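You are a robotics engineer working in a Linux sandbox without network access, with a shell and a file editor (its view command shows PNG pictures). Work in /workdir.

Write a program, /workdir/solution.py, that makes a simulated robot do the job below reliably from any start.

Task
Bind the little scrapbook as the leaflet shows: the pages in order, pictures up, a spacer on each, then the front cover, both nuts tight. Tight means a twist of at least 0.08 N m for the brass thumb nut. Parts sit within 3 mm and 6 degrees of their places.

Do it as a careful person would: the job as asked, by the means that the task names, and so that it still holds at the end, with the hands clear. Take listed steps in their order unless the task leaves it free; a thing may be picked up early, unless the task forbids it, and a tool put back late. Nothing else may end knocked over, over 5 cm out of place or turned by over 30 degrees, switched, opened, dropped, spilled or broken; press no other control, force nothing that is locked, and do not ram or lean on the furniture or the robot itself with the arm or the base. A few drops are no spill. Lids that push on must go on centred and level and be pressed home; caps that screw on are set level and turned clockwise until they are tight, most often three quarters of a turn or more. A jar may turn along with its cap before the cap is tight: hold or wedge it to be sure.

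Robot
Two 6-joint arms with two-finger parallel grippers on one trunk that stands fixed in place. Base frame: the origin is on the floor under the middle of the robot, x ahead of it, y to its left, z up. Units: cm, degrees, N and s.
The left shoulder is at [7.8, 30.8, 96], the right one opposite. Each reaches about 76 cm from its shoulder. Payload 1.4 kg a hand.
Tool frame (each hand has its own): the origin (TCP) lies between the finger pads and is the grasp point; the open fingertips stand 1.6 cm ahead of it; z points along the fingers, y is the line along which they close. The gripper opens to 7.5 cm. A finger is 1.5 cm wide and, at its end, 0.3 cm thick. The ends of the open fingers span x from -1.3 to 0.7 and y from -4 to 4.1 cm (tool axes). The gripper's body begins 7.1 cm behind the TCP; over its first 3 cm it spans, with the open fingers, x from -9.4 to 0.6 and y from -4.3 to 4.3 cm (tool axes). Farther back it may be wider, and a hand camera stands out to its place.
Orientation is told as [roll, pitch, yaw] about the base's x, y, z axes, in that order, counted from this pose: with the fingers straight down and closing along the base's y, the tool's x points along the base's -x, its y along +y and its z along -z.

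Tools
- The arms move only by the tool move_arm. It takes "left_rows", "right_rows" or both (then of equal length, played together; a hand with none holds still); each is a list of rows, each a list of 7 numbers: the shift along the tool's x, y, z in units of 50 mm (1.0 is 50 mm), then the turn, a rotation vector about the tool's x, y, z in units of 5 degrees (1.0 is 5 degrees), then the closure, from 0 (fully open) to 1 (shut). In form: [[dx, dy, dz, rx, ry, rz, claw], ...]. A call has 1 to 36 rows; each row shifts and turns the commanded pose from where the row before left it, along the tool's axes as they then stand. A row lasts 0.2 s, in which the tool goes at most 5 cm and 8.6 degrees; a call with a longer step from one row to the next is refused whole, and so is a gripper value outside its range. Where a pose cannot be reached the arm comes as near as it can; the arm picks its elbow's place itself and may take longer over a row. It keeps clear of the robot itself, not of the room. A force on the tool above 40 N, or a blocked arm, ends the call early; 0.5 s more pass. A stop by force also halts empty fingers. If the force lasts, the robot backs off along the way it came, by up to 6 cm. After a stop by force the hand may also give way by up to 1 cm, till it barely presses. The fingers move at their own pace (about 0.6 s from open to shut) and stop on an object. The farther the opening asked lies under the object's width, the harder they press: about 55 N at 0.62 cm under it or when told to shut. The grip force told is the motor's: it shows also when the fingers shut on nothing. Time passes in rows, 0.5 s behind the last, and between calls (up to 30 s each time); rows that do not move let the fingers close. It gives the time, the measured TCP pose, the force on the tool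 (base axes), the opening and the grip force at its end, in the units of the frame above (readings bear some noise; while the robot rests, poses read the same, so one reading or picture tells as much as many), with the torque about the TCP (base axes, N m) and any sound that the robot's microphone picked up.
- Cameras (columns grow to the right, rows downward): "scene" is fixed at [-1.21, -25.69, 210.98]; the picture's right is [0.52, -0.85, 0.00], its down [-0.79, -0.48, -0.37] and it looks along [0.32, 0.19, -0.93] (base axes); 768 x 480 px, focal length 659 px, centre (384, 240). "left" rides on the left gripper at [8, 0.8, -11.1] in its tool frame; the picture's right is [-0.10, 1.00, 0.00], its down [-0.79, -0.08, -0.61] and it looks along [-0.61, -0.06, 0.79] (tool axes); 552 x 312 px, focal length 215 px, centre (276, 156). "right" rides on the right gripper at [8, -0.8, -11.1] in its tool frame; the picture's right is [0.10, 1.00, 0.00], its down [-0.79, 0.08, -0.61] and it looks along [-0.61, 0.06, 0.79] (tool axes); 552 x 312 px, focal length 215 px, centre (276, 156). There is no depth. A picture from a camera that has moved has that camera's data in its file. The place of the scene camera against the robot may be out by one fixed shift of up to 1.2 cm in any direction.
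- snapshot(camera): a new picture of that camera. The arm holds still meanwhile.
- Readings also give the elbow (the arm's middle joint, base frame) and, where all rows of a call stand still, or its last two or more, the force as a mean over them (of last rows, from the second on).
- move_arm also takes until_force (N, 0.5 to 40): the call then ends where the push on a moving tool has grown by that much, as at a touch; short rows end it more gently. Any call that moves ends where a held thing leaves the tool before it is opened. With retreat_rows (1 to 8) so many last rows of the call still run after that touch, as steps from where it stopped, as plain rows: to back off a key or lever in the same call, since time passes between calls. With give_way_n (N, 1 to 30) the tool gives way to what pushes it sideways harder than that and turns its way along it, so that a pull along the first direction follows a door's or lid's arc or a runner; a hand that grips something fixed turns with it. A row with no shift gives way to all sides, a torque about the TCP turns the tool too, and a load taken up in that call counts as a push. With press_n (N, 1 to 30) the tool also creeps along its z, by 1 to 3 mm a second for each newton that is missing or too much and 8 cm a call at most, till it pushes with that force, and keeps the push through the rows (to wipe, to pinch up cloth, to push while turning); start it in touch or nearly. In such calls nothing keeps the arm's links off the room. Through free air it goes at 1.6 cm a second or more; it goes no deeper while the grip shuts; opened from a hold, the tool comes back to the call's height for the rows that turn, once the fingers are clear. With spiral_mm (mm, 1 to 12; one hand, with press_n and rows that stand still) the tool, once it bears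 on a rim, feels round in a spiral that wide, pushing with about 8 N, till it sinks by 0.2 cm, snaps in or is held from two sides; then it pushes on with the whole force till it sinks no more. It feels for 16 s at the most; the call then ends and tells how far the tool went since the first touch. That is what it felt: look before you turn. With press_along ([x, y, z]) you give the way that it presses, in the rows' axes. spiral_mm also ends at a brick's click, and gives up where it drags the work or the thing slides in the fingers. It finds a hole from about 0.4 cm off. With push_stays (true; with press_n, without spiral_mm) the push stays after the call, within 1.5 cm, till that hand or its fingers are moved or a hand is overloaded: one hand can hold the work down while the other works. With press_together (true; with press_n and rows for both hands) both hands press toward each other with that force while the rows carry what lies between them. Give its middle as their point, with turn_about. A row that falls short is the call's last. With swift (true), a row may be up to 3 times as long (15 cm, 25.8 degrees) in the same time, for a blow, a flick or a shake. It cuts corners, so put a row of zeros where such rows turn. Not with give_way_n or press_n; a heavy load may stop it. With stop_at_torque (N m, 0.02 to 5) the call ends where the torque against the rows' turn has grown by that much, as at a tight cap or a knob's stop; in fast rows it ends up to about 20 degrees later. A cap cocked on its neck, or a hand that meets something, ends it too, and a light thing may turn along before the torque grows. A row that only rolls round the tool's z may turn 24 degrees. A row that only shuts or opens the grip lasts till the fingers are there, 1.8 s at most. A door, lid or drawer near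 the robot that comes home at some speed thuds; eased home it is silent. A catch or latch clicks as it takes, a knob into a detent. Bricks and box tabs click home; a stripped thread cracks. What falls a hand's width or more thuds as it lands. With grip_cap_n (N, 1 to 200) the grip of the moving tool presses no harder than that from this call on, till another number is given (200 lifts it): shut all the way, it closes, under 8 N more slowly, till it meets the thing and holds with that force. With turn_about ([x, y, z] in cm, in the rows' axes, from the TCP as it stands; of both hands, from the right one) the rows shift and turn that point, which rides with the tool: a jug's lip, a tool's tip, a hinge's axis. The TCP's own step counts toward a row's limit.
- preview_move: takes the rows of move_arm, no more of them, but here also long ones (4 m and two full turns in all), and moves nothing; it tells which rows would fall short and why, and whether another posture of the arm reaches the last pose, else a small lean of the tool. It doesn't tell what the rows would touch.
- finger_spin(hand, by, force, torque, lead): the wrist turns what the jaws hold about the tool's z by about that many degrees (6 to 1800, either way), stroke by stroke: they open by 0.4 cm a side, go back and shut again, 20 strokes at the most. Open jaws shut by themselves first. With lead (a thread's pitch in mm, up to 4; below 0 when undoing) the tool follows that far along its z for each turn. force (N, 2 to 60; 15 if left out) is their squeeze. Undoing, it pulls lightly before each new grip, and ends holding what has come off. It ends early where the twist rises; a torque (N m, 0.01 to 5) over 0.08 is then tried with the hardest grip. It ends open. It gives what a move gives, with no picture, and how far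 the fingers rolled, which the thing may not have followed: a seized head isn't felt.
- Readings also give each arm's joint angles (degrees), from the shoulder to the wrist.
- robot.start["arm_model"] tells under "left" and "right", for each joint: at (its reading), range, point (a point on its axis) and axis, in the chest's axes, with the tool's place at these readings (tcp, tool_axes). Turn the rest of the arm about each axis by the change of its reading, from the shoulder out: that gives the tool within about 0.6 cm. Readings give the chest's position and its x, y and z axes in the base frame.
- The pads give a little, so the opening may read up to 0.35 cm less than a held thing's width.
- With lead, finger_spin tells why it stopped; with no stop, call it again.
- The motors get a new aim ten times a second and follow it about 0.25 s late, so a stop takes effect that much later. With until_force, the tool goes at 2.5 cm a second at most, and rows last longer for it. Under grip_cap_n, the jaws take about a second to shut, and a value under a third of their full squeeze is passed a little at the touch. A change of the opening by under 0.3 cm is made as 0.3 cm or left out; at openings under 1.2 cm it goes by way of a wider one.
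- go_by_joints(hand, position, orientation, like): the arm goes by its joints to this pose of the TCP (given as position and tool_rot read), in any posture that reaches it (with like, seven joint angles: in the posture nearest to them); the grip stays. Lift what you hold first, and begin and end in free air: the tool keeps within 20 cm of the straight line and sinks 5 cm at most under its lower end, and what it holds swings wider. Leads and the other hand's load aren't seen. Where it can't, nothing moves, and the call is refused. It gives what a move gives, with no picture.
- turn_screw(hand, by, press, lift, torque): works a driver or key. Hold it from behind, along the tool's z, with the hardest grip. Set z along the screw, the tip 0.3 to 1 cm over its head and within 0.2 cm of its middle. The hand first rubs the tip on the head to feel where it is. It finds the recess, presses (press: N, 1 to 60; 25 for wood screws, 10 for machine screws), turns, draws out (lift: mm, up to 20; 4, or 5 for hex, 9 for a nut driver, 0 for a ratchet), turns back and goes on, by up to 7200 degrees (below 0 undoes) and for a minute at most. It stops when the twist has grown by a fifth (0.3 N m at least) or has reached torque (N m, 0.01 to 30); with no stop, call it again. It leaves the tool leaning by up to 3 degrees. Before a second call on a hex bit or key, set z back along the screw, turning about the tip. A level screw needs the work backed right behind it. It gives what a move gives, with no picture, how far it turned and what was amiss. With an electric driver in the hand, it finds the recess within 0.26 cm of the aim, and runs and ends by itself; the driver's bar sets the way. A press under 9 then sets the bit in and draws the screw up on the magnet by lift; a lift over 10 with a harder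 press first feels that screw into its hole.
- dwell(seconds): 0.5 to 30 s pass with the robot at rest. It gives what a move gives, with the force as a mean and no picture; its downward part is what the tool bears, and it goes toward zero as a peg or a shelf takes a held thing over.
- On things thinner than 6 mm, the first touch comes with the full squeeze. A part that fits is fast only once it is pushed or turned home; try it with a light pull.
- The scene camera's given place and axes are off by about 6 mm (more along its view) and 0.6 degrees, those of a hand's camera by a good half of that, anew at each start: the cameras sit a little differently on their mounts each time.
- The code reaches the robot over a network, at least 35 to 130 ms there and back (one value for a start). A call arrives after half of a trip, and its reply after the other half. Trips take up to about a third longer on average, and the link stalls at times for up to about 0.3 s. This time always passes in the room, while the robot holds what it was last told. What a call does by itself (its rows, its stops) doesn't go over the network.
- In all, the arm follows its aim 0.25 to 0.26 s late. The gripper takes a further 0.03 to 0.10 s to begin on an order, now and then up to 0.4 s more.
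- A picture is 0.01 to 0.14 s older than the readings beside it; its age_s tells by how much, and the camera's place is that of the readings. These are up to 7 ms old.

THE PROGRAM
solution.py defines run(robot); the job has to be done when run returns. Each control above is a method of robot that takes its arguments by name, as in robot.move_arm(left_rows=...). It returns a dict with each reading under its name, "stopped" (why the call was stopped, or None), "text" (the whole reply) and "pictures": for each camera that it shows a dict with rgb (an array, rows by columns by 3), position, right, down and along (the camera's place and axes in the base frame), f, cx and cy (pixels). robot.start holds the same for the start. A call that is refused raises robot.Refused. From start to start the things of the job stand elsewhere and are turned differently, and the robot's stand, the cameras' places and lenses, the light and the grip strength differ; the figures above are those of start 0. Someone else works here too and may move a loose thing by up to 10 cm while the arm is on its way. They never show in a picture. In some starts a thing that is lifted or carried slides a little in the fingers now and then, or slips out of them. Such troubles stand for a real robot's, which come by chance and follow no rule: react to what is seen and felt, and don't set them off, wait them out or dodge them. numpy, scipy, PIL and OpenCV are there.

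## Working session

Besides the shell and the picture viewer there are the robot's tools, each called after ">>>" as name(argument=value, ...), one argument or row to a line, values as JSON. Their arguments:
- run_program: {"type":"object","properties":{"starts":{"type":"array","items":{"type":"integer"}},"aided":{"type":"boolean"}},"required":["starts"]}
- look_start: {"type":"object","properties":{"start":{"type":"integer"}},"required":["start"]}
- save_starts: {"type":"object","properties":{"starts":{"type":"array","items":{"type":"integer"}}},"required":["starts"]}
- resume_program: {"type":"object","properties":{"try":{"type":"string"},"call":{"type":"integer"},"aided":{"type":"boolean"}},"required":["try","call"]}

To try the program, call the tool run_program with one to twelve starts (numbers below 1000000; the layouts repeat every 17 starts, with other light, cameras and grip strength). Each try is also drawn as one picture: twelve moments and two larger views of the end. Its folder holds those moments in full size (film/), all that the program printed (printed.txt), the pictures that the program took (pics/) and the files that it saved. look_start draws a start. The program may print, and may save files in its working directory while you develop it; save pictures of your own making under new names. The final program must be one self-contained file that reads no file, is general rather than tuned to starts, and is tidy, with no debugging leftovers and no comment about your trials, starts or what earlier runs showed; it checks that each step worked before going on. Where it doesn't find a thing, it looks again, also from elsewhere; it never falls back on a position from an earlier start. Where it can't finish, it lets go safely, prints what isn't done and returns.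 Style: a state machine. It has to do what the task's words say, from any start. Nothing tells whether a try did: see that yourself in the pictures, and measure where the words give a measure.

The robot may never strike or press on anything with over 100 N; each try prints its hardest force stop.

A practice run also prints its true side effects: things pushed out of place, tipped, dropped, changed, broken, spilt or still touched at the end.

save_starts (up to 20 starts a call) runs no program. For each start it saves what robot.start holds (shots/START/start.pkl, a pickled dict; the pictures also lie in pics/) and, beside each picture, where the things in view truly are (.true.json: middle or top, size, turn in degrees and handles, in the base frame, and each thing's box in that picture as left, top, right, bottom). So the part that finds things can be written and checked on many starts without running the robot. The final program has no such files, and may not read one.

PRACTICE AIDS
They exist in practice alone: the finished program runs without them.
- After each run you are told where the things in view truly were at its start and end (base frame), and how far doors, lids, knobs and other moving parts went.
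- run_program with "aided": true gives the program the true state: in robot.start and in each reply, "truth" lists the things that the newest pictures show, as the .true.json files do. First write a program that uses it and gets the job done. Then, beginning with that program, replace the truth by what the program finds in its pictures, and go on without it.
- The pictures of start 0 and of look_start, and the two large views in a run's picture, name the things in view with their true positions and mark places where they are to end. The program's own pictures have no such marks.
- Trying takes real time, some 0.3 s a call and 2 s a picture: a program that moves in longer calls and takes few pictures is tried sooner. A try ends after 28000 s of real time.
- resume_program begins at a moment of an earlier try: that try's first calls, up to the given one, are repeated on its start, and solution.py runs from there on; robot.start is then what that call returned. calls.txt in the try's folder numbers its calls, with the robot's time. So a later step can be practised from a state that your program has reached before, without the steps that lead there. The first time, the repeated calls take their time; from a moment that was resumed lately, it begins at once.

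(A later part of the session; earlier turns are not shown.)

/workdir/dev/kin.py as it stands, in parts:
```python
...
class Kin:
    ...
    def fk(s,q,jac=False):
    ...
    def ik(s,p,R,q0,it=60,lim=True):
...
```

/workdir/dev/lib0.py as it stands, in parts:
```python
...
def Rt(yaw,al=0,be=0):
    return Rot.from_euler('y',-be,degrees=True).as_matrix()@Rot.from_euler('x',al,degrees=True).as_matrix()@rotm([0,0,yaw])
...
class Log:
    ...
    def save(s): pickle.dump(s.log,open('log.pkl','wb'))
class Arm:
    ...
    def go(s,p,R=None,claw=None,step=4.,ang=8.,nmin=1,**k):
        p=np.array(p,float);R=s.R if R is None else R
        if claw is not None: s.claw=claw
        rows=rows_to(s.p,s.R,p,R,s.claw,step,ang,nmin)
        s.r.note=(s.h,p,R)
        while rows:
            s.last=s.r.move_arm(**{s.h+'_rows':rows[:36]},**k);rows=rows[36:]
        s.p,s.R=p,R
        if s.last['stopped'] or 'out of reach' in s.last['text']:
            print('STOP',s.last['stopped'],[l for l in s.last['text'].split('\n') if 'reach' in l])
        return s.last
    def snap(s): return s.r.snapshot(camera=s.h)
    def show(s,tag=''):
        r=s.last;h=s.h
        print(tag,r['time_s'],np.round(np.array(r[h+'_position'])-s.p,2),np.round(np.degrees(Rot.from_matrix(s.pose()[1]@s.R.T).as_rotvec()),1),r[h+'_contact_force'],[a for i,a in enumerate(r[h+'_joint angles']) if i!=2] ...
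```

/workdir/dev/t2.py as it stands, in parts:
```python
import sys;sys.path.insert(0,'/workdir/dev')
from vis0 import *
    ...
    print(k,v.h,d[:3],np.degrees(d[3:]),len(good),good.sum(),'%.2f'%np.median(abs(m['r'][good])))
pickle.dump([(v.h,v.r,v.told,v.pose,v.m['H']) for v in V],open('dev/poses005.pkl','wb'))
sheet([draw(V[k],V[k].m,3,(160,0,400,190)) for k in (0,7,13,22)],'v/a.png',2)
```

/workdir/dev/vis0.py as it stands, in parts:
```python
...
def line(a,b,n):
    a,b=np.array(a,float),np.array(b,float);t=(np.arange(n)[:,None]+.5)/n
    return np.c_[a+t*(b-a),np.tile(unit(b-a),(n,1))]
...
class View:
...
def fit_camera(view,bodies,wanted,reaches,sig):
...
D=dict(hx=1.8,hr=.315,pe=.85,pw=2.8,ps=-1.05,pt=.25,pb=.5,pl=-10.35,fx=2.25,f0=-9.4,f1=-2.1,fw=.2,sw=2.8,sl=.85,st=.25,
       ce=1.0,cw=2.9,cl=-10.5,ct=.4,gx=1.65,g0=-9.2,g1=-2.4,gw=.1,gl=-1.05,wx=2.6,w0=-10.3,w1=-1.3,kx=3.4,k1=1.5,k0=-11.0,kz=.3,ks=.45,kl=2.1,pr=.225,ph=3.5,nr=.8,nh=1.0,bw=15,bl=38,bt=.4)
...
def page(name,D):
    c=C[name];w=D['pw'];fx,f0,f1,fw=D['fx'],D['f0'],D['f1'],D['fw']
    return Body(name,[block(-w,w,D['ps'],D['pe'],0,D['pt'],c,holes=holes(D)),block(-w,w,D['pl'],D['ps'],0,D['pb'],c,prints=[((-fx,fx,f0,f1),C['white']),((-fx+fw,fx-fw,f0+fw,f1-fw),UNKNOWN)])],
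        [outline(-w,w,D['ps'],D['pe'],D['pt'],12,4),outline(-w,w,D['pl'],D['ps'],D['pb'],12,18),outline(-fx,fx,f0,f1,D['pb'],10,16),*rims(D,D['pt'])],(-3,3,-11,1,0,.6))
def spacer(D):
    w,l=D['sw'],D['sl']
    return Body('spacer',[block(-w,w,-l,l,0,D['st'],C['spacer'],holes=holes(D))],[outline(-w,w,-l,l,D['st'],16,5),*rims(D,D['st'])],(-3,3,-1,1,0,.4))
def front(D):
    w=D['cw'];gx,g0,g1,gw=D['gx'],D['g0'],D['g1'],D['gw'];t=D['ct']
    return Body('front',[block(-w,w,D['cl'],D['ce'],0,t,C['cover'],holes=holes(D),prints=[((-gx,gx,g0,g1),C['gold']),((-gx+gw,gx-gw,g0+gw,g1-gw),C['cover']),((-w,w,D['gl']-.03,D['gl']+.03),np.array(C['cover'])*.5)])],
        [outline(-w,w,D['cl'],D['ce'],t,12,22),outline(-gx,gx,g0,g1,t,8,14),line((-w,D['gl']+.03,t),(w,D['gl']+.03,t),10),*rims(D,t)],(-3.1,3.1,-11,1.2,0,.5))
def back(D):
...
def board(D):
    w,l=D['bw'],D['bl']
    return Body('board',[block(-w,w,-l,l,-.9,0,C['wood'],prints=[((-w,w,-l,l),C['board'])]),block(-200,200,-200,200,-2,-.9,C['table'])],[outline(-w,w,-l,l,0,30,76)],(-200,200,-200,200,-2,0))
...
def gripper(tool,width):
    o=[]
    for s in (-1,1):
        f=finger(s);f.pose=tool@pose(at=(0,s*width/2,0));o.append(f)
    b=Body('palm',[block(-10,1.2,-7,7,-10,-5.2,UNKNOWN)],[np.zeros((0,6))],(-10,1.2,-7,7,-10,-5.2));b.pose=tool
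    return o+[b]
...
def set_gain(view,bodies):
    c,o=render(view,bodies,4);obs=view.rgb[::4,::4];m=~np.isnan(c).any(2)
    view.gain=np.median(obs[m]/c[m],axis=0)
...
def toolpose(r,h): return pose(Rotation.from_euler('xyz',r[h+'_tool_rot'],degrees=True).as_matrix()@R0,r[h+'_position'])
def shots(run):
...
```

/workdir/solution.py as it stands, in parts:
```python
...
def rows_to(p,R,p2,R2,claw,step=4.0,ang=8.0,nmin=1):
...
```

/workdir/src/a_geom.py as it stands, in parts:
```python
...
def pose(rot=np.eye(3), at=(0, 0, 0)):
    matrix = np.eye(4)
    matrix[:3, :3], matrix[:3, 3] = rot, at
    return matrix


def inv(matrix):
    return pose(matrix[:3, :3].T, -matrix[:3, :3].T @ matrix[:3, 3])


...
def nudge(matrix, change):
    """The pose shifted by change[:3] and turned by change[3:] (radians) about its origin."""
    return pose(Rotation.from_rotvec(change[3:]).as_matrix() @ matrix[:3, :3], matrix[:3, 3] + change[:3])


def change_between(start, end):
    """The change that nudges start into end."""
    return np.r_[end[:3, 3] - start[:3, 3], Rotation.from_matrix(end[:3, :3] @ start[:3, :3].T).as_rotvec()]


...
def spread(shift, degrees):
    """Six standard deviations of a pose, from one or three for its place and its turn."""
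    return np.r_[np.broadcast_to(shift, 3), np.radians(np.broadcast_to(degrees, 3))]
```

View /workdir/v/a.png

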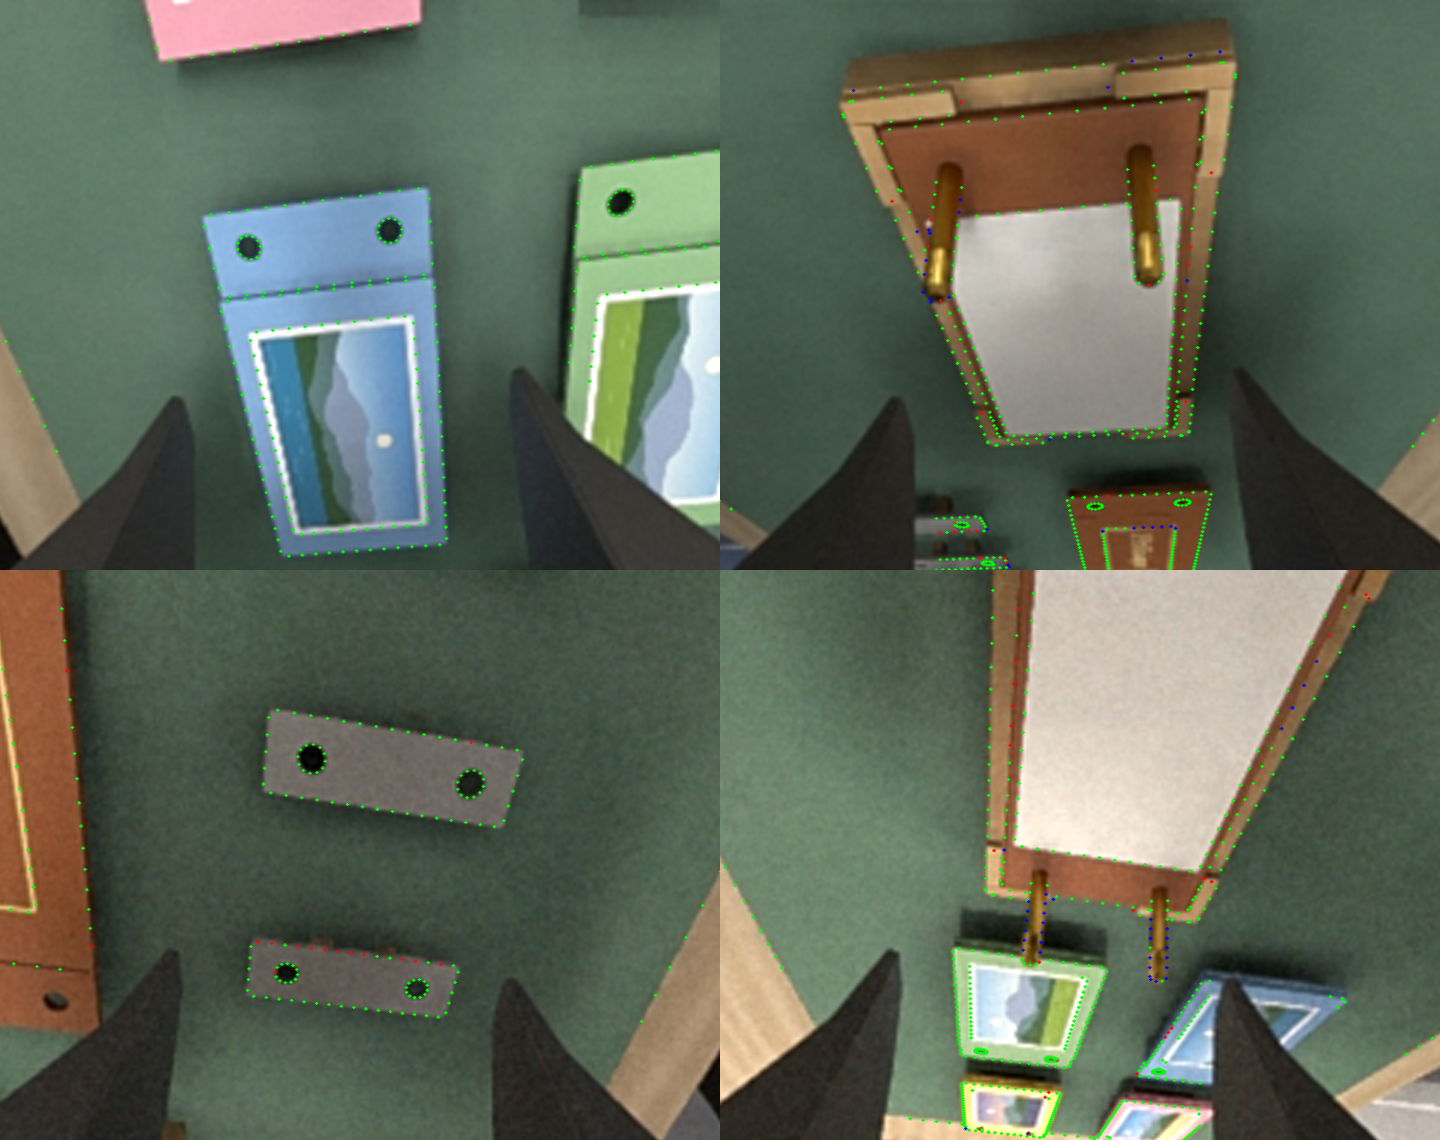

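```bash
cd /workdir; cat > dev/t3.py <<'EOF'
import sys;sys.path.insert(0,'/workdir/dev')
from vis0 import *
from kin import Kin
import pickle
np.set_printoptions(precision=2,suppress=True,linewidth=170)
V=pickle.load(open('dev/poses005.pkl','rb'));log=pickle.load(open('runs/005_start12/log.pkl','rb'))
for h in ('left','right'):
    K=Kin(log[0]['res'],h);A=[];b=[];Q=[]
    for hh,r,told,true,H in V:
        if hh!=h: continue
        T=toolpose(r,h);q0=np.array(r[h+'_joint angles'])[[0,1,3,4,5,6]]
        q,e=K.ik(T[:3,3],T[:3,:3],q0,lim=False);Q.append(q-q0)
        p,R,J,P=K.fk(q,True);mount=inv(told)@T
        d=change_between(T,true@mount)
        M=np.zeros((6,6));M[:3,:3]=R;M[3:,3:]=R
        g=np.array([0,0,-1.]);tau=[]
        # gravity-like lever arms
        lev=[np.dot(J[3:,i],np.cross(P[4]-P[i],g)) if i<3 else np.dot(J[3:,i],np.cross(p-P[i],g)) for i in range(6)]
        A.append(np.c_[J,M,(J*np.array(lev)/30)[:,1:5]]);b.append(d)
        print(np.round(inv(T)@told,3)[:3,3],end='')
    print('\nq-read',np.mean(Q,0),np.std(Q,0))
    Wt=np.r_[[1/.05]*3,[1/np.radians(.2)]*3]
    for n in (12,16):
        sig=np.r_[[np.radians(3)]*6,[.3]*3,[np.radians(.4)]*3,[np.radians(1)]*4][:n]
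        AA=np.vstack([a[:,:n]*Wt[:,None] for a in A]);bb=np.concatenate([x*Wt for x in b])
        x=np.linalg.solve(AA.T@AA+np.diag(sig**-2.),AA.T@bb)
        print(h,np.degrees(x[:6]),x[6:9],np.degrees(x[9:]))
        res=np.array([y-a[:,:n]@x for a,y in zip(A,b)]);res[:,3:]=np.degrees(res[:,3:]);print(res.std(0))
    print(res)
# friction
K=Kin(log[0]['res'],'left');rows=[]
for e in log[27:103]:
    if e['name']!='move_arm' or e['note'][0]!='left': continue
    r=e['res'];T=toolpose(r,'left');q0=np.array(r['left_joint angles'])[[0,1,3,4,5,6]]
    q,_=K.ik(T[:3,3],T[:3,:3],q0,lim=False);qc,_=K.ik(e['note'][1],e['note'][2],q0,lim=False);rows.append(np.r_[q,qc,q0])
rows=np.array(rows)[:73]
im=np.full((900,1400,3),255,np.uint8)
for j in range(6):
    m=rows[:,j].mean();y0=150+300*(j%3);x0=20+700*(j//3)
    for col,c in ((j,(255,0,0)),(6+j,(0,0,255)),(12+j,(0,180,0))):
        cv2.polylines(im,[np.c_[x0+9*np.arange(len(rows)),y0-(rows[:,col]-m)*75].astype(np.int32)],False,c,1,cv2.LINE_AA)
    cv2.putText(im,f'j{j+1} (bar=1deg)',(x0,y0-120),0,.6,(0,0,0));cv2.line(im,(x0-8,y0),(x0-8,y0-75),(0,0,0),2)
cv2.imwrite('v/a.png',im)
EOF
python3 dev/t3.py
```

```text
[  8.06   0.77 -10.98][  8.06   0.77 -10.98][  8.06   0.8  -10.98][  8.03   0.78 -11.02][  8.03   0.77 -10.98][  8.03   0.76 -11.02][  8.07   0.77 -10.96][  8.12   0.76 -11.02][  8.07   0.77 -10.99][  8.09   0.77 -11.  ][  8.09   0.81 -11.04][  8.03   0.76 -11.02][  8.09   0.78 -10.98]
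q-read [-0.   -0.02  0.01  0.02  0.01 -0.01] [0.04 0.04 0.05 0.05 0.03 0.06]
left [-0.17  2.01 -2.1   2.78  1.21 -1.82] [-0.18  0.29 -0.48] [ 0.08  0.35 -0.01]
[0.14 0.29 0.11 0.29 0.25 0.17]
left [-0.19  3.06 -2.19  3.17  1.15 -1.86] [-0.11  0.24 -0.43] [-0.05  0.4   0.   -0.64 -0.42  1.92  0.93]
[0.12 0.29 0.07 0.19 0.25 0.17]
[[ 0.02  0.27 -0.   -0.1  -0.24  0.14]
 [ 0.1  -0.2   0.12 -0.18 -0.23 -0.07]
 [-0.04 -0.42 -0.09 -0.18 -0.26  0.  ]
 [ 0.13 -0.56  0.11 -0.18 -0.2  -0.1 ]
 [ 0.15  0.24  0.04  0.12 -0.03  0.04]
 [ 0.23  0.32  0.05  0.23  0.08  0.1 ]
 [-0.05  0.14 -0.04  0.45  0.18  0.09]
 [-0.15 -0.06 -0.1   0.16  0.37 -0.16]
 [ 0.05  0.18  0.08 -0.04  0.18  0.02]
 [-0.   -0.26  0.02  0.02 -0.03 -0.39]
 [ 0.19 -0.34 -0.1   0.15 -0.55 -0.26]
 [ 0.22  0.32 -0.02  0.05 -0.12  0.27]
 [-0.14  0.08 -0.07  0.27  0.31 -0.1 ]]
[  8.02  -0.89 -11.06][  8.    -0.88 -11.12][  8.03  -0.85 -11.1 ][  7.99  -0.89 -11.13][  8.02  -0.85 -11.11][  7.96  -0.79 -11.09][  8.06  -0.73 -11.11][  8.03  -0.7  -11.1 ][  7.96  -0.79 -11.06][  8.    -0.84 -11.05]
q-read [ 0.01 -0.01 -0.02  0.02  0.02  0.01] [0.03 0.05 0.05 0.06 0.05 0.05]
right [-0.79  1.35 -1.41  1.71 -0.63 -4.26] [ 0.39  0.07 -0.31] [ 0.03  0.42 -0.09]
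[0.14 0.28 0.09 0.29 0.18 0.17]
right [-0.83  0.87 -0.43  2.15 -0.64 -4.31] [ 0.42  0.11 -0.13] [-0.01  0.42 -0.09  0.24 -1.47  2.14  0.18]
[0.12 0.27 0.08 0.24 0.16 0.17]
[[ 0.09 -0.3  -0.01 -0.26 -0.1  -0.21]
 [-0.11 -0.18 -0.09 -0.4   0.16  0.02]
 [-0.07  0.15 -0.04  0.01 -0.19  0.18]
 [ 0.16  0.04 -0.    0.03 -0.1  -0.11]
 [-0.09  0.41  0.01  0.25  0.11  0.03]
 [ 0.15  0.44  0.16  0.13 -0.17  0.17]
 [-0.06  0.33  0.06  0.06  0.07  0.31]
 [ 0.03 -0.19  0.08 -0.24 -0.01 -0.11]
 [ 0.21 -0.2  -0.06  0.17 -0.4  -0.08]
 [ 0.19 -0.26 -0.12 -0.5  -0.05 -0.25]]
```

View /workdir/v/a.png

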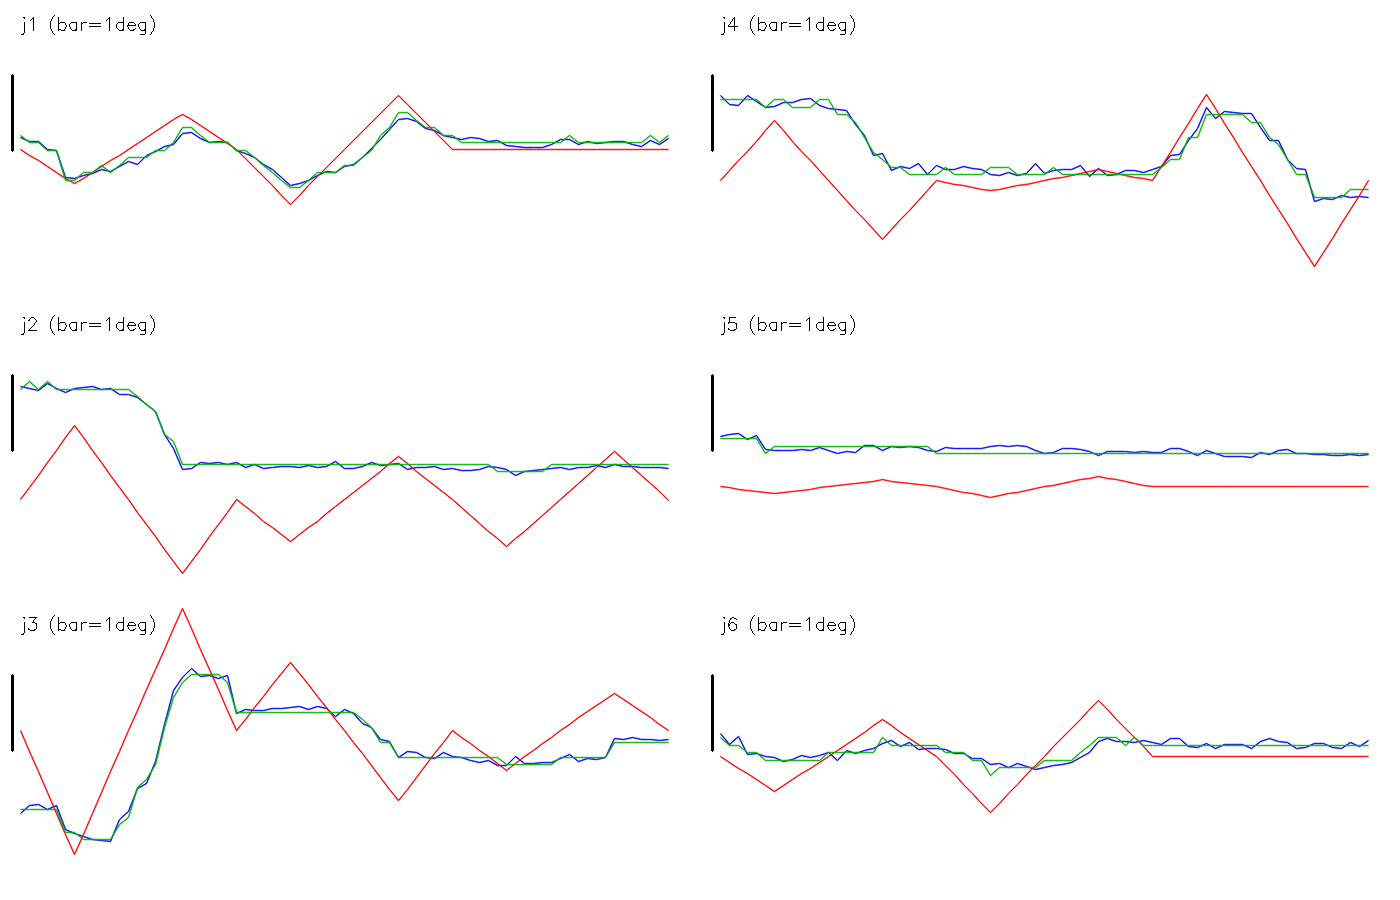

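```bash
cd /workdir
(cat dev/lib0.py; sed -n '/^class Kin/,$p' dev/kin.py) > dev/lib1.py; cat dev/lib1.py > solution.py; cat >> solution.py <<'EOF'
def run(robot):
    robot=Log(robot)
    try: main(robot)
    finally: robot.save(); print('\n.'*30)
def main(robot):
    L=Arm(robot,'left');Rr=Arm(robot,'right');K=Kin(robot.start,'left')
    bx,by=47,-5
    L.go([32,15,92],Rt(-90,-10))
    L.go([bx+2.5,by+3,83],Rt(-90,-25,6))
    q,e=K.ik(L.p,L.R,np.array(L.last['left_joint angles'])[[0,1,3,4,5,6]]);print(q,e)
    t=time.time()
    sg=np.array([1,1,-1,1,1,1.])
    for d in [1]*10+[-1]*20+[1]*20:
        q=q+d*sg*np.array([.12,.2,.25,.25,.25,.25]);L.go(*K.fk(q));L.snap()
    print(time.time()-t)
EOF
```

```text
(no output)
```

>>> run_program(
  starts=[2,19],
)

```text
start 2: the program ran to its end; ended at 47 s after 102 calls; force stops 0; side effects: none; picture: runs/006_start2/film.png
truly, at the start (base frame, cm): blue scrapbook page middle [42.0, 10.0, 75.7], turned -90.0 degrees; grey spacer strip middle [41.5, -18.5, 75.5], turned -90.0 degrees; yellow scrapbook page middle [51.2, 24.5, 75.7], turned -90.0 degrees; grey spacer strip middle [41.5, -24.0, 75.5], turned -90.0 degrees; green scrapbook page middle [51.2, 10.0, 75.7], turned -90.0 degrees; grey spacer strip middle [41.5, -29.5, 75.5], turned -90.0 degrees; pink scrapbook page middle [42.0, 24.5, 75.7], turned -90.0 degrees; grey spacer strip middle [41.5, -35.0, 75.5], turned -90.0 degrees; scrapbook front middle [51.2, -21.6, 75.6], turned -90.0 degrees; brass thumb nut middle [51.2, -32.5, 74.9], turned -90.0 degrees; brass thumb nut middle [51.2, -37.5, 74.9], turned -90.0 degrees; green craft board middle [47.0, -5.0, 74.6], turned -90.0 degrees; scrapbook back middle [49.5,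 -5.1, 77.1], turned -90.0 degrees
truly, at the end (base frame, cm): blue scrapbook page middle [42.0, 10.0, 75.7], turned -90.0 degrees; grey spacer strip middle [41.5, -18.5, 75.5], turned -90.0 degrees; yellow scrapbook page middle [51.2, 24.5, 75.7], turned -90.0 degrees; grey spacer strip middle [41.5, -24.0, 75.5], turned -90.0 degrees; green scrapbook page middle [51.2, 10.0, 75.7], turned -90.0 degrees; grey spacer strip middle [41.5, -29.5, 75.5], turned -90.0 degrees; pink scrapbook page middle [42.0, 24.5, 75.7], turned -90.0 degrees; grey spacer strip middle [41.5, -35.0, 75.5], turned -90.0 degrees; scrapbook front middle [51.2, -21.6, 75.6], turned -90.0 degrees; brass thumb nut middle [51.2, -32.5, 74.9], turned -90.0 degrees; brass thumb nut middle [51.2, -37.5, 74.9], turned -90.0 degrees; scrapbook back middle [49.5, -5.1, 77.1], turned -90.0 degrees; green craft board middle [47.0, -5.0, 74.6], turned -90.0 degrees; scrapbook leaflet middle [81.0, -3.6, 86.8], turned -97.0 degrees
[ 34.74044625  54.61234392  59.37078862  46.55251084  72.94754013
 -53.64454489] 0.00013880708168883925
36.46280312538147

.
.
.
.
.
.
.
.
.
.
.
.
.
.
.
.
.
.
.
.
.
.
.
.
.
.
.
.
.
.

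start 19: the program ran to its end; ended at 52 s after 102 calls; force stops 0; side effects: none; picture: runs/006_start19/film.png
truly, at the start (base frame, cm): blue scrapbook page middle [42.0, 10.0, 75.7], turned -90.0 degrees; grey spacer strip middle [41.5, -18.5, 75.5], turned -90.0 degrees; yellow scrapbook page middle [51.2, 24.5, 75.7], turned -90.0 degrees; grey spacer strip middle [41.5, -24.0, 75.5], turned -90.0 degrees; green scrapbook page middle [51.2, 10.0, 75.7], turned -90.0 degrees; grey spacer strip middle [41.5, -29.5, 75.5], turned -90.0 degrees; pink scrapbook page middle [42.0, 24.5, 75.7], turned -90.0 degrees; grey spacer strip middle [41.5, -35.0, 75.5], turned -90.0 degrees; scrapbook front middle [51.2, -21.6, 75.6], turned -90.0 degrees; brass thumb nut middle [51.2, -32.5, 74.9], turned -90.0 degrees; brass thumb nut middle [51.2, -37.5, 74.9], turned -90.0 degrees; green craft board middle [47.0, -5.0, 74.6], turned -90.0 degrees; scrapbook back middle [49.5, -5.1, 77.1], turned -90.0 degrees
truly, at the end (base frame, cm): blue scrapbook page middle [42.0, 10.0, 75.7], turned -90.0 degrees; grey spacer strip middle [41.5, -18.5, 75.5], turned -90.0 degrees; yellow scrapbook page middle [51.2, 24.5, 75.7], turned -90.0 degrees; grey spacer strip middle [41.5, -24.0, 75.5], turned -90.0 degrees; green scrapbook page middle [51.2, 10.0, 75.7], turned -90.0 degrees; grey spacer strip middle [41.5, -29.5, 75.5], turned -90.0 degrees; pink scrapbook page middle [42.0, 24.5, 75.7], turned -90.0 degrees; grey spacer strip middle [41.5, -35.0, 75.5], turned -90.0 degrees; scrapbook front middle [51.2, -21.6, 75.6], turned -90.0 degrees; brass thumb nut middle [51.2, -32.5, 74.9], turned -90.0 degrees; brass thumb nut middle [51.2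, -37.5, 74.9], turned -90.0 degrees; scrapbook back middle [49.5, -5.1, 77.1], turned -90.0 degrees; green craft board middle [47.0, -5.0, 74.6], turned -90.0 degrees; scrapbook leaflet middle [81.0, -3.6, 86.8], turned -97.0 degrees
[ 34.75419411  54.58003047  59.41435249  46.53162624  72.94673793
 -53.62862157] 6.499750581287378e-05
37.39224410057068

.
.
.
.
.
.
.
.
.
.
.
.
.
.
.
.
.
.
.
.
.
.
.
.
.
.
.
.
.
.
```

```bash
cd /workdir; ls runs; head -3 runs/*start2/printed.txt | tail -4 | cut -c1-200
```

```text
002_start4
004_start2
005_start12
006_start19
006_start2
==> runs/006_start2/printed.txt <==
[ 34.74044625  54.61234392  59.37078862  46.55251084  72.94754013
 -53.64454489] 0.00013880708168883925
36.46280312538147
```

```bash
cd /workdir; cat >> dev/vis0.py <<'EOF'
D.update({'hx': 1.8, 'hr': 0.3, 'pe': 0.9, 'pw': 2.8, 'ps': -1.2, 'pt': 0.18, 'pb': 0.5, 'pl': -10.3, 'fx': 2.22, 'f0': -9.38, 'f1': -2.14, 'fw': 0.2, 'sw': 2.8, 'sl': 0.85, 'st': 0.3, 'ce': 1.0, 'cw': 2.9, 'cl': -10.5, 'ct': 0.4, 'gx': 1.645, 'g0': -9.14, 'g1': -2.65, 'gw': 0.1, 'gl': -1.11, 'wx': 2.627, 'w0': -10.238, 'w1': -1.09, 'kx': 3.4, 'k1': 1.5, 'k0': -11.0, 'kz': 0.3, 'ks': 0.435, 'kl': 2.14, 'pr': 0.24, 'ph': 3.42})
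def world(bx,by,D):
    B=[]
    def add(b,x,y,z): b.pose=pose(at=(bx+x,by+y,z));B.append(b)
    add(board(D),0,0,74.4);add(back(D),2.5,4.7,75.4)
    for n,x,y in (('blue',-5,15),('green',4.2,15),('pink',-5,29.5),('yellow',4.2,29.5)): add(page(n,D),x,y+4.7,75.4)
    add(front(D),4.2,-16.55+4.75,75.4)
    for k in range(4): add(spacer(D),-5.5,-13.5-5.5*k,75.4)
    return B
EOF
cat > dev/t4.py <<'EOF'
import sys;sys.path.insert(0,'/workdir/dev')
from vis0 import *
from kin import Kin
import pickle
np.set_printoptions(precision=2,suppress=True,linewidth=170)
im=np.full((1000,1600,3),255,np.uint8)
for n,run in enumerate(['runs/006_start2','runs/006_start19']):
    log=pickle.load(open(run+'/log.pkl','rb'));K=Kin(log[0]['res'],'left');W=world(47,-5,D);rows=[];corr=np.zeros(6);mount=None
    for i,c,p,r in shots(run):
        v=View(p);T=toolpose(r,c)
        if mount is None: mount=inv(v.told)@T
        v.pose=nudge(T,corr)@inv(mount);B=lambda: W+gripper(v.pose@mount,7.5);set_gain(v,B())
        for rs in ([14,12,10,8] if not rows else [8],[4,2,2]): m=fit_camera(v,B(),W,rs,spread(1.5,4))
        corr=change_between(T,v.pose@mount);t=v.pose@mount
        q0=np.array(r['left_joint angles'])[[0,1,3,4,5,6]]
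        ik=lambda p,R:K.ik(p,R,q0,lim=False)[0]
        rows.append(np.r_[ik(T[:3,3],T[:3,:3]),ik(*log[i]['note'][1:]),ik(t[:3,3],t[:3,:3]),corr])
    rows=np.array(rows);print(rows[:,18:21].mean(0),np.degrees(rows[:,21:].mean(0)),rows[:,18:21].std(0))
    rows[:,12:18]-=(rows[:,12:18]-rows[:,:6]).mean(0)
    for j in range(6):
        m=rows[:,j].mean();y0=170+330*(j%3);x0=20+400*(j//3)+800*n
        for col,c in ((j,(255,0,0)),(6+j,(0,0,255)),(12+j,(0,150,0))):
            cv2.polylines(im,[np.c_[x0+7.4*np.arange(len(rows)),y0-(rows[:,col]-m)*60].astype(np.int32)],False,c,1,cv2.LINE_AA)
        cv2.putText(im,f'j{j+1}',(x0,y0-120),0,.6,(0,0,0));cv2.line(im,(x0-8,y0),(x0-8,y0-60),(0,0,0),2)
cv2.imwrite('v/a.png',im)
EOF
python3 dev/t4.py
```

```text
[-0.18 -0.56  0.44] [ 0.8  -2.93  2.3 ] [0.08 0.1  0.04]
[-0.42 -0.65  0.01] [ 0.52 -2.44  2.2 ] [0.08 0.09 0.03]
```

View /workdir/v/a.png

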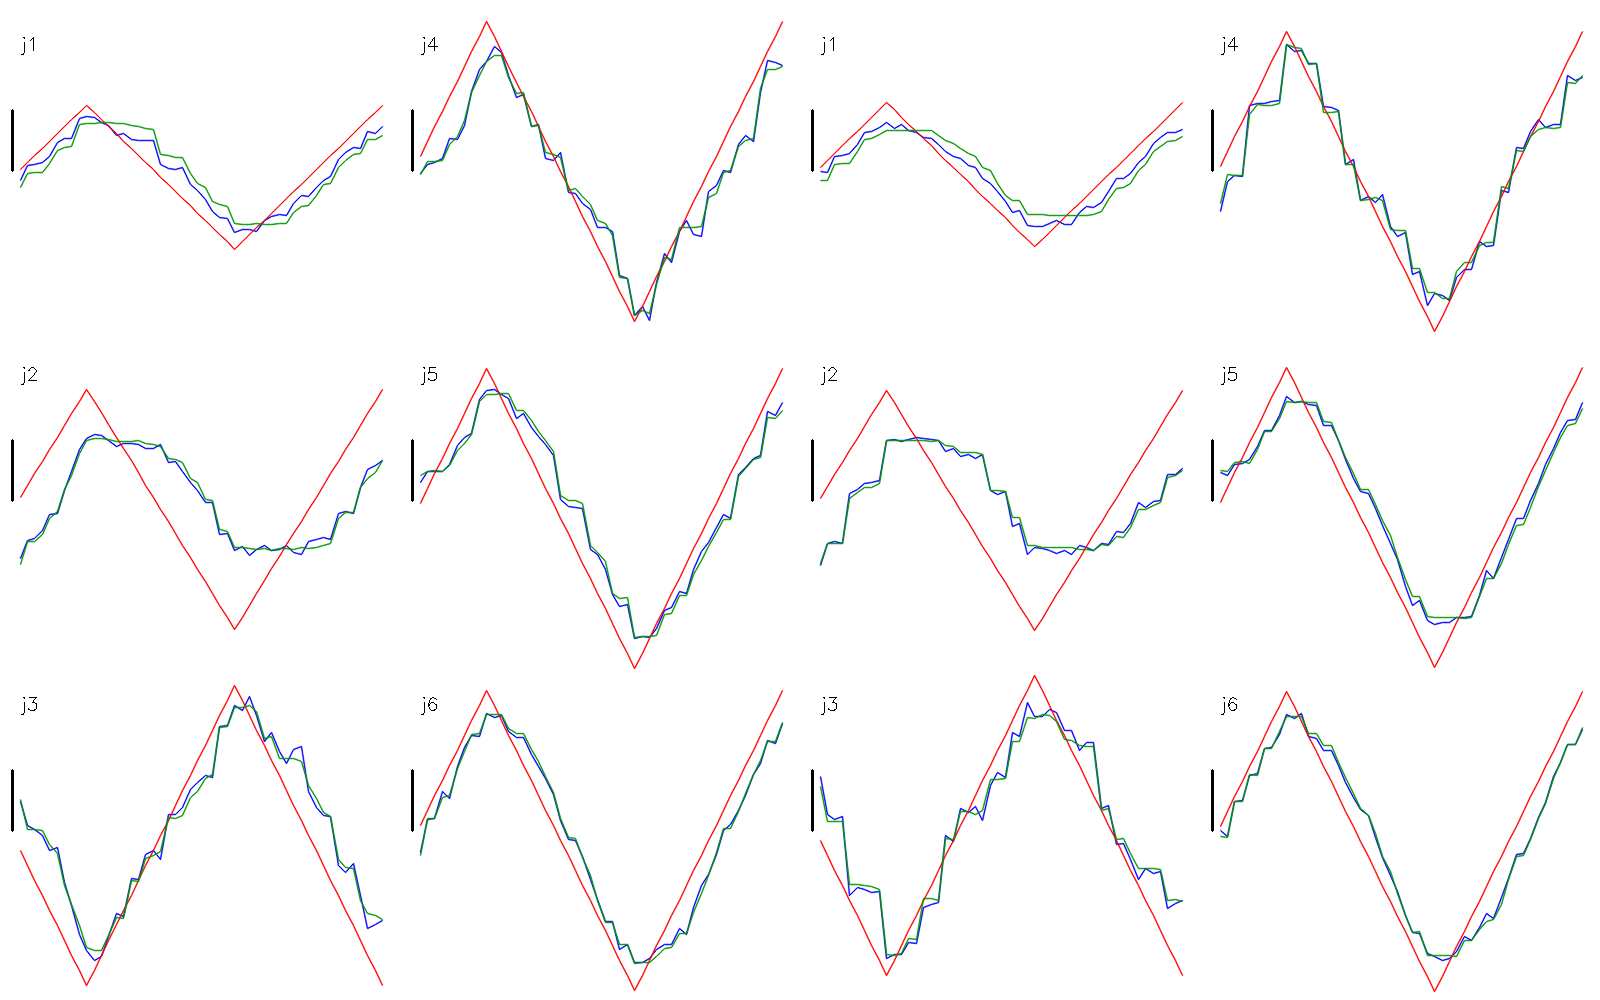

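```bash
cd /workdir; cat >> dev/lib1.py <<'EOF'
def path(A,poses,claws=None,**k):
    rows=[];p,R=A.p,A.R
    for i,(p2,R2) in enumerate(poses):
        if claws is not None: A.claw=claws[i]
        rows+=rows_to(p,R,p2,R2,A.claw,4.9,8.5);p,R=p2,R2
    A.r.note=(A.h,p,R);A.p,A.R=p,R
    A.last=A.r.move_arm(**{A.h+'_rows':rows},**k)
    if A.last['stopped'] or 'out of reach' in A.last['text']: print('STOP',A.last['stopped'],[l for l in A.last['text'].split('\n') if 'reach' in l])
def joints(A): return np.array(A.last[A.h+'_joint angles'])[[0,1,3,4,5,6]]
EOF
cat dev/lib1.py > solution.py; cat >> solution.py <<'EOF'
def run(robot):
    robot=Log(robot)
    try: main(robot)
    finally: robot.save()
def main(robot):
    L=Arm(robot,'left');Rr=Arm(robot,'right')
    bx,by=47,-5
    rng=np.random.default_rng(0)
    for A,p0,R in ((L,[32,15,92],Rt(-90,-22,4)),(Rr,[32,-20,92],Rt(90,20,2))):
        K=Kin(robot.start,A.h)
        A.go(p0,R)
        P=np.array([bx+2.5,by+4.7,83.]);A.go(P,R)
        q,e=K.ik(P,R,joints(A));qu,e=K.ik(P+[0,0,2],R,q);d=q-qu;print(q.round(1),d.round(2))
        d=np.where(d<-0.05,-1,1)*np.maximum(abs(d),[1.2,2.8,2.5,2.5,1.8,1.8]);print(d.round(2),K.fk(q-d)[0]-P)
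        for mode,n in (('a',2),('b',5),('c',10)):
            for k in range(7):
                qq,e=K.ik(P+(rng.uniform(-.15,.15,3) if k>3 else 0),R,q)
                path(A,[K.fk(qq-d*.5),K.fk(qq-d),K.fk(qq-d)]+[K.fk(qq-d*(1-(i+1)/n)) for i in range(n)])
                robot.note=(mode,A.p,A.R);A.snap()
                if mode=='b':
                    A.go(A.p-[0,0,.4],nmin=2);robot.note=('b+',A.p,A.R);A.snap()
        for k in range(6):
            path(A,[K.fk(q-d*.5),K.fk(q-d),K.fk(q-d)]+[K.fk(q-d*(1-(i+1)/5)) for i in range(5)]+[(P-[0,0,.4],R)])
            robot.note=('through',A.p,A.R);A.snap()
        A.go(p0)
        if A is L: A.go([28,35,95],Rt(0))
EOF
cat > dev/t5.py <<'EOF'
import sys;sys.path.insert(0,'/workdir/dev')
from vis0 import *
import pickle
np.set_printoptions(precision=1,suppress=True,linewidth=170)
for n,run in enumerate(sys.argv[1:]):
    log=pickle.load(open(run+'/log.pkl','rb'));W=world(47,-5,D);rows={};corr={};mount={}
    for i,c,p,r in shots(run):
        v=View(p);T=toolpose(r,c);first=c not in mount
        if first: mount[c]=inv(v.told)@T;corr[c]=np.zeros(6)
        v.pose=nudge(T,corr[c])@inv(mount[c]);B=lambda: W+gripper(v.pose@mount[c],7.5);set_gain(v,B())
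        for rs in ([14,12,10,8] if first else [6],[4,2,2]): m=fit_camera(v,B(),W,rs,spread(1.5,4))
        t=v.pose@mount[c];corr[c]=change_between(T,t);mode,pc,Rc=log[i]['note']
        d=change_between(pose(Rc,pc),t);rows.setdefault((c,mode),[]).append(np.r_[d[:3]*10,np.degrees(d[3:])])
    for k,a in rows.items():
        a=np.array(a);print(k,'mean',a.mean(0),'std',np.round(a.std(0),2).tolist(),'max',abs(a-np.median(a,0)).max(0)[:3])
        if k[1]=='b+': print('   step',(a-np.array(rows[k[0],'b'])).mean(0)[:3],(a-np.array(rows[k[0],'b'])).std(0)[:3])
EOF
```

```text
(no output)
```

>>> run_program(
  starts=[2,19],
)

```text
start 2: the program ran to its end; ended at 161 s after 143 calls; force stops 0; side effects: none; picture: runs/007_start2/film.png
truly, at the start (base frame, cm): blue scrapbook page middle [42.0, 10.0, 75.7], turned -90.0 degrees; grey spacer strip middle [41.5, -18.5, 75.5], turned -90.0 degrees; yellow scrapbook page middle [51.2, 24.5, 75.7], turned -90.0 degrees; grey spacer strip middle [41.5, -24.0, 75.5], turned -90.0 degrees; green scrapbook page middle [51.2, 10.0, 75.7], turned -90.0 degrees; grey spacer strip middle [41.5, -29.5, 75.5], turned -90.0 degrees; pink scrapbook page middle [42.0, 24.5, 75.7], turned -90.0 degrees; grey spacer strip middle [41.5, -35.0, 75.5], turned -90.0 degrees; scrapbook front middle [51.2, -21.6, 75.6], turned -90.0 degrees; brass thumb nut middle [51.2, -32.5, 74.9], turned -90.0 degrees; brass thumb nut middle [51.2, -37.5, 74.9], turned -90.0 degrees; green craft board middle [47.0, -5.0, 74.6], turned -90.0 degrees; scrapbook back middle [49.5, -5.1, 77.1], turned -90.0 degrees
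truly, at the end (base frame, cm): blue scrapbook page middle [42.0, 10.0, 75.7], turned -90.0 degrees; grey spacer strip middle [41.5, -18.5, 75.5], turned -90.0 degrees; yellow scrapbook page middle [51.2, 24.5, 75.7], turned -90.0 degrees; grey spacer strip middle [41.5, -24.0, 75.5], turned -90.0 degrees; green scrapbook page middle [51.2, 10.0, 75.7], turned -90.0 degrees; grey spacer strip middle [41.5, -29.5, 75.5], turned -90.0 degrees; pink scrapbook page middle [42.0, 24.5, 75.7], turned -90.0 degrees; grey spacer strip middle [41.5, -35.0, 75.5], turned -90.0 degrees; scrapbook front middle [51.2, -21.6, 75.6], turned -90.0 degrees; brass thumb nut middle [51.2, -32.5, 74.9], turned -90.0 degrees; brass thumb nut middle [51.2, -37.5, 74.9], turned -90.0 degrees; green craft board middle [47.0, -5.0, 74.6], turned -90.0 degrees; scrapbook back middle [49.5, -5.1, 77.1], turned -90.0 degrees; orange t-shirt middle [61.1, 53.7, 77.3], its own corners (two of the hem, then the upper outer ends) [[53.8, 53.7, 73.6], [61.0, 55.1, 73.6], [66.4, 44.4, 73.6], [56.2, 62.1, 73.6]], the middle of its top edge [69.0, 52.7, 74.2], 19% lying open
[ 33.6  55.9  56.2  52.2  74.  -54.9] [-0.    0.74  3.19 -3.93 -0.   -0.  ]
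[ 1.2   2.8   3.19 -3.93  1.8   1.8 ] [0.7714603  0.28159201 3.89736655]
[ 33.3  58.7  50.4  58.   74.5 -55.3] [ 0.    0.44  3.73 -4.16  0.    0.  ]
[ 1.2   2.8   3.73 -4.16  1.8   1.8 ] [ 0.80664766 -0.25364582  4.14545846]

start 19: the program ran to its end; ended at 169 s after 143 calls; force stops 0; side effects: none; picture: runs/007_start19/film.png
truly, at the start (base frame, cm): blue scrapbook page middle [42.0, 10.0, 75.7], turned -90.0 degrees; grey spacer strip middle [41.5, -18.5, 75.5], turned -90.0 degrees; yellow scrapbook page middle [51.2, 24.5, 75.7], turned -90.0 degrees; grey spacer strip middle [41.5, -24.0, 75.5], turned -90.0 degrees; green scrapbook page middle [51.2, 10.0, 75.7], turned -90.0 degrees; grey spacer strip middle [41.5, -29.5, 75.5], turned -90.0 degrees; pink scrapbook page middle [42.0, 24.5, 75.7], turned -90.0 degrees; grey spacer strip middle [41.5, -35.0, 75.5], turned -90.0 degrees; scrapbook front middle [51.2, -21.6, 75.6], turned -90.0 degrees; brass thumb nut middle [51.2, -32.5, 74.9], turned -90.0 degrees; brass thumb nut middle [51.2, -37.5, 74.9], turned -90.0 degrees; green craft board middle [47.0, -5.0, 74.6], turned -90.0 degrees; scrapbook back middle [49.5, -5.1, 77.1], turned -90.0 degrees
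truly, at the end (base frame, cm): blue scrapbook page middle [42.0, 10.0, 75.7], turned -90.0 degrees; grey spacer strip middle [41.5, -18.5, 75.5], turned -90.0 degrees; yellow scrapbook page middle [51.2, 24.5, 75.7], turned -90.0 degrees; grey spacer strip middle [41.5, -24.0, 75.5], turned -90.0 degrees; green scrapbook page middle [51.2, 10.0, 75.7], turned -90.0 degrees; grey spacer strip middle [41.5, -29.5, 75.5], turned -90.0 degrees; pink scrapbook page middle [42.0, 24.5, 75.7], turned -90.0 degrees; grey spacer strip middle [41.5, -35.0, 75.5], turned -90.0 degrees; scrapbook front middle [51.2, -21.6, 75.6], turned -90.0 degrees; brass thumb nut middle [51.2, -32.5, 74.9], turned -90.0 degrees; brass thumb nut middle [51.2, -37.5, 74.9], turned -90.0 degrees; green craft board middle [47.0, -5.0, 74.6], turned -90.0 degrees; scrapbook back middle [49.5, -5.1, 77.1], turned -90.0 degrees; orange t-shirt middle [61.1, 53.7, 77.3], its own corners (two of the hem, then the upper outer ends) [[53.8, 53.7, 73.6], [61.0, 55.1, 73.6], [66.4, 44.4, 73.6], [56.2, 62.1, 73.6]], the middle of its top edge [69.0, 52.7, 74.2], 19% lying open
[ 33.6  55.9  56.2  52.1  74.  -54.9] [-0.    0.74  3.19 -3.93 -0.   -0.  ]
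[ 1.2   2.8   3.19 -3.93  1.8   1.8 ] [0.77101265 0.28169546 3.89625838]
[ 33.3  58.7  50.5  57.9  74.5 -55.3] [ 0.    0.44  3.71 -4.16  0.    0.  ]
[ 1.2   2.8   3.71 -4.16  1.8   1.8 ] [ 0.80556847 -0.25434036  4.13974376]
```

```bash
cd /workdir; python3 dev/t5.py runs/007_start2 > /tmp/o1 & cd /workdir; python3 dev/t5.py runs/007_start19 > /tmp/o2; wait; cat /tmp/o1 /tmp/o2
```

```text
('left', 'a') mean [ 2.3 -4.7 15.5 -0.  -3.9  2.2] std [0.77, 0.79, 1.41, 0.13, 0.22, 0.07] max [1.9 1.4 3.2]
('left', 'b') mean [ 1.  -4.4 14.   0.  -3.7  2.1] std [0.53, 0.67, 1.83, 0.16, 0.25, 0.08] max [0.9 1.3 3.1]
('left', 'b+') mean [ 0.5 -4.4 14.   0.2 -3.5  2. ] std [0.68, 0.49, 1.54, 0.21, 0.27, 0.08] max [1.4 1.  2.8]
   step [-0.5 -0.1 -0.1] [0.5 0.3 0.8]
('left', 'c') mean [ 0.8 -4.8 14.   0.  -3.7  2.1] std [0.81, 0.51, 2.19, 0.17, 0.25, 0.11] max [2.  0.9 4.7]
('left', 'through') mean [ 1.1 -5.1 16.3 -0.1 -3.7  2. ] std [0.54, 0.49, 0.57, 0.13, 0.09, 0.04] max [1.3 0.8 1. ]
('right', 'a') mean [ 0.9 26.8 -1.7 -1.1  4.   1.7] std [0.24, 0.89, 1.41, 0.12, 0.12, 0.13] max [0.3 1.8 2.5]
('right', 'b') mean [-0.5 26.8 -4.4 -1.2  4.3  1.9] std [0.93, 0.37, 1.69, 0.16, 0.24, 0.14] max [2.1 0.6 3.1]
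('right', 'b+') mean [-0.2 27.5 -3.2 -1.1  4.3  1.9] std [0.74, 0.42, 0.86, 0.09, 0.1, 0.14] max [1.5 0.7 1.6]
   step [0.4 0.6 1.3] [1.  0.5 1.8]
('right', 'c') mean [-0.5 26.3 -5.1 -1.2  4.3  1.8] std [0.27, 0.69, 1.15, 0.18, 0.15, 0.09] max [0.4 1.5 2.1]
('right', 'through') mean [ 0.2 26.  -3.6 -1.1  4.1  1.9] std [0.44, 0.34, 0.95, 0.07, 0.12, 0.1] max [0.8 0.5 1.5]
('left', 'a') mean [ 0.4 -6.  11.6 -0.4 -3.4  1.9] std [0.78, 0.36, 2.71, 0.14, 0.12, 0.13] max [2.1 0.9 6.2]
('left', 'b') mean [-0.4 -5.9 11.  -0.3 -3.2  1.9] std [0.4, 0.46, 1.07, 0.18, 0.16, 0.1] max [0.5 0.6 1.7]
('left', 'b+') mean [-0.4 -6.4 11.8 -0.3 -3.2  1.9] std [0.44, 0.53, 0.76, 0.1, 0.08, 0.09] max [0.8 1.  1.7]
   step [ 0.  -0.5  0.8] [0.7 0.5 1.4]
('left', 'c') mean [-0.4 -5.9 10.7 -0.3 -3.2  1.9] std [0.59, 0.69, 2.11, 0.23, 0.24, 0.09] max [0.9 1.3 3.4]
('left', 'through') mean [ 0.5 -6.4 13.8 -0.5 -3.4  1.8] std [0.46, 0.74, 0.81, 0.15, 0.08, 0.09] max [0.8 1.7 1.6]
('right', 'a') mean [ 0.8 23.8  1.8 -1.3  4.   1.5] std [0.82, 0.65, 2.35, 0.12, 0.24, 0.15] max [1.9 0.9 6.2]
('right', 'b') mean [-0.3 24.1  0.1 -1.3  4.2  1.6] std [0.5, 0.66, 1.99, 0.13, 0.24, 0.12] max [1.4 1.2 4.2]
('right', 'b+') mean [-0.2 24.4  0.8 -1.3  4.2  1.6] std [0.51, 0.59, 1.64, 0.11, 0.22, 0.11] max [1.  1.4 3.7]
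   step [0.1 0.3 0.7] [0.6 0.5 1.7]
('right', 'c') mean [-0.4 23.5 -0.6 -1.3  4.3  1.6] std [0.25, 0.81, 1.1, 0.09, 0.12, 0.14] max [0.4 1.4 2. ]
('right', 'through') mean [-0.3 23.5  0.1 -1.3  4.3  1.5] std [0.92, 0.81, 2.05, 0.18, 0.31, 0.09] max [1.4 1.7 4.3]
```

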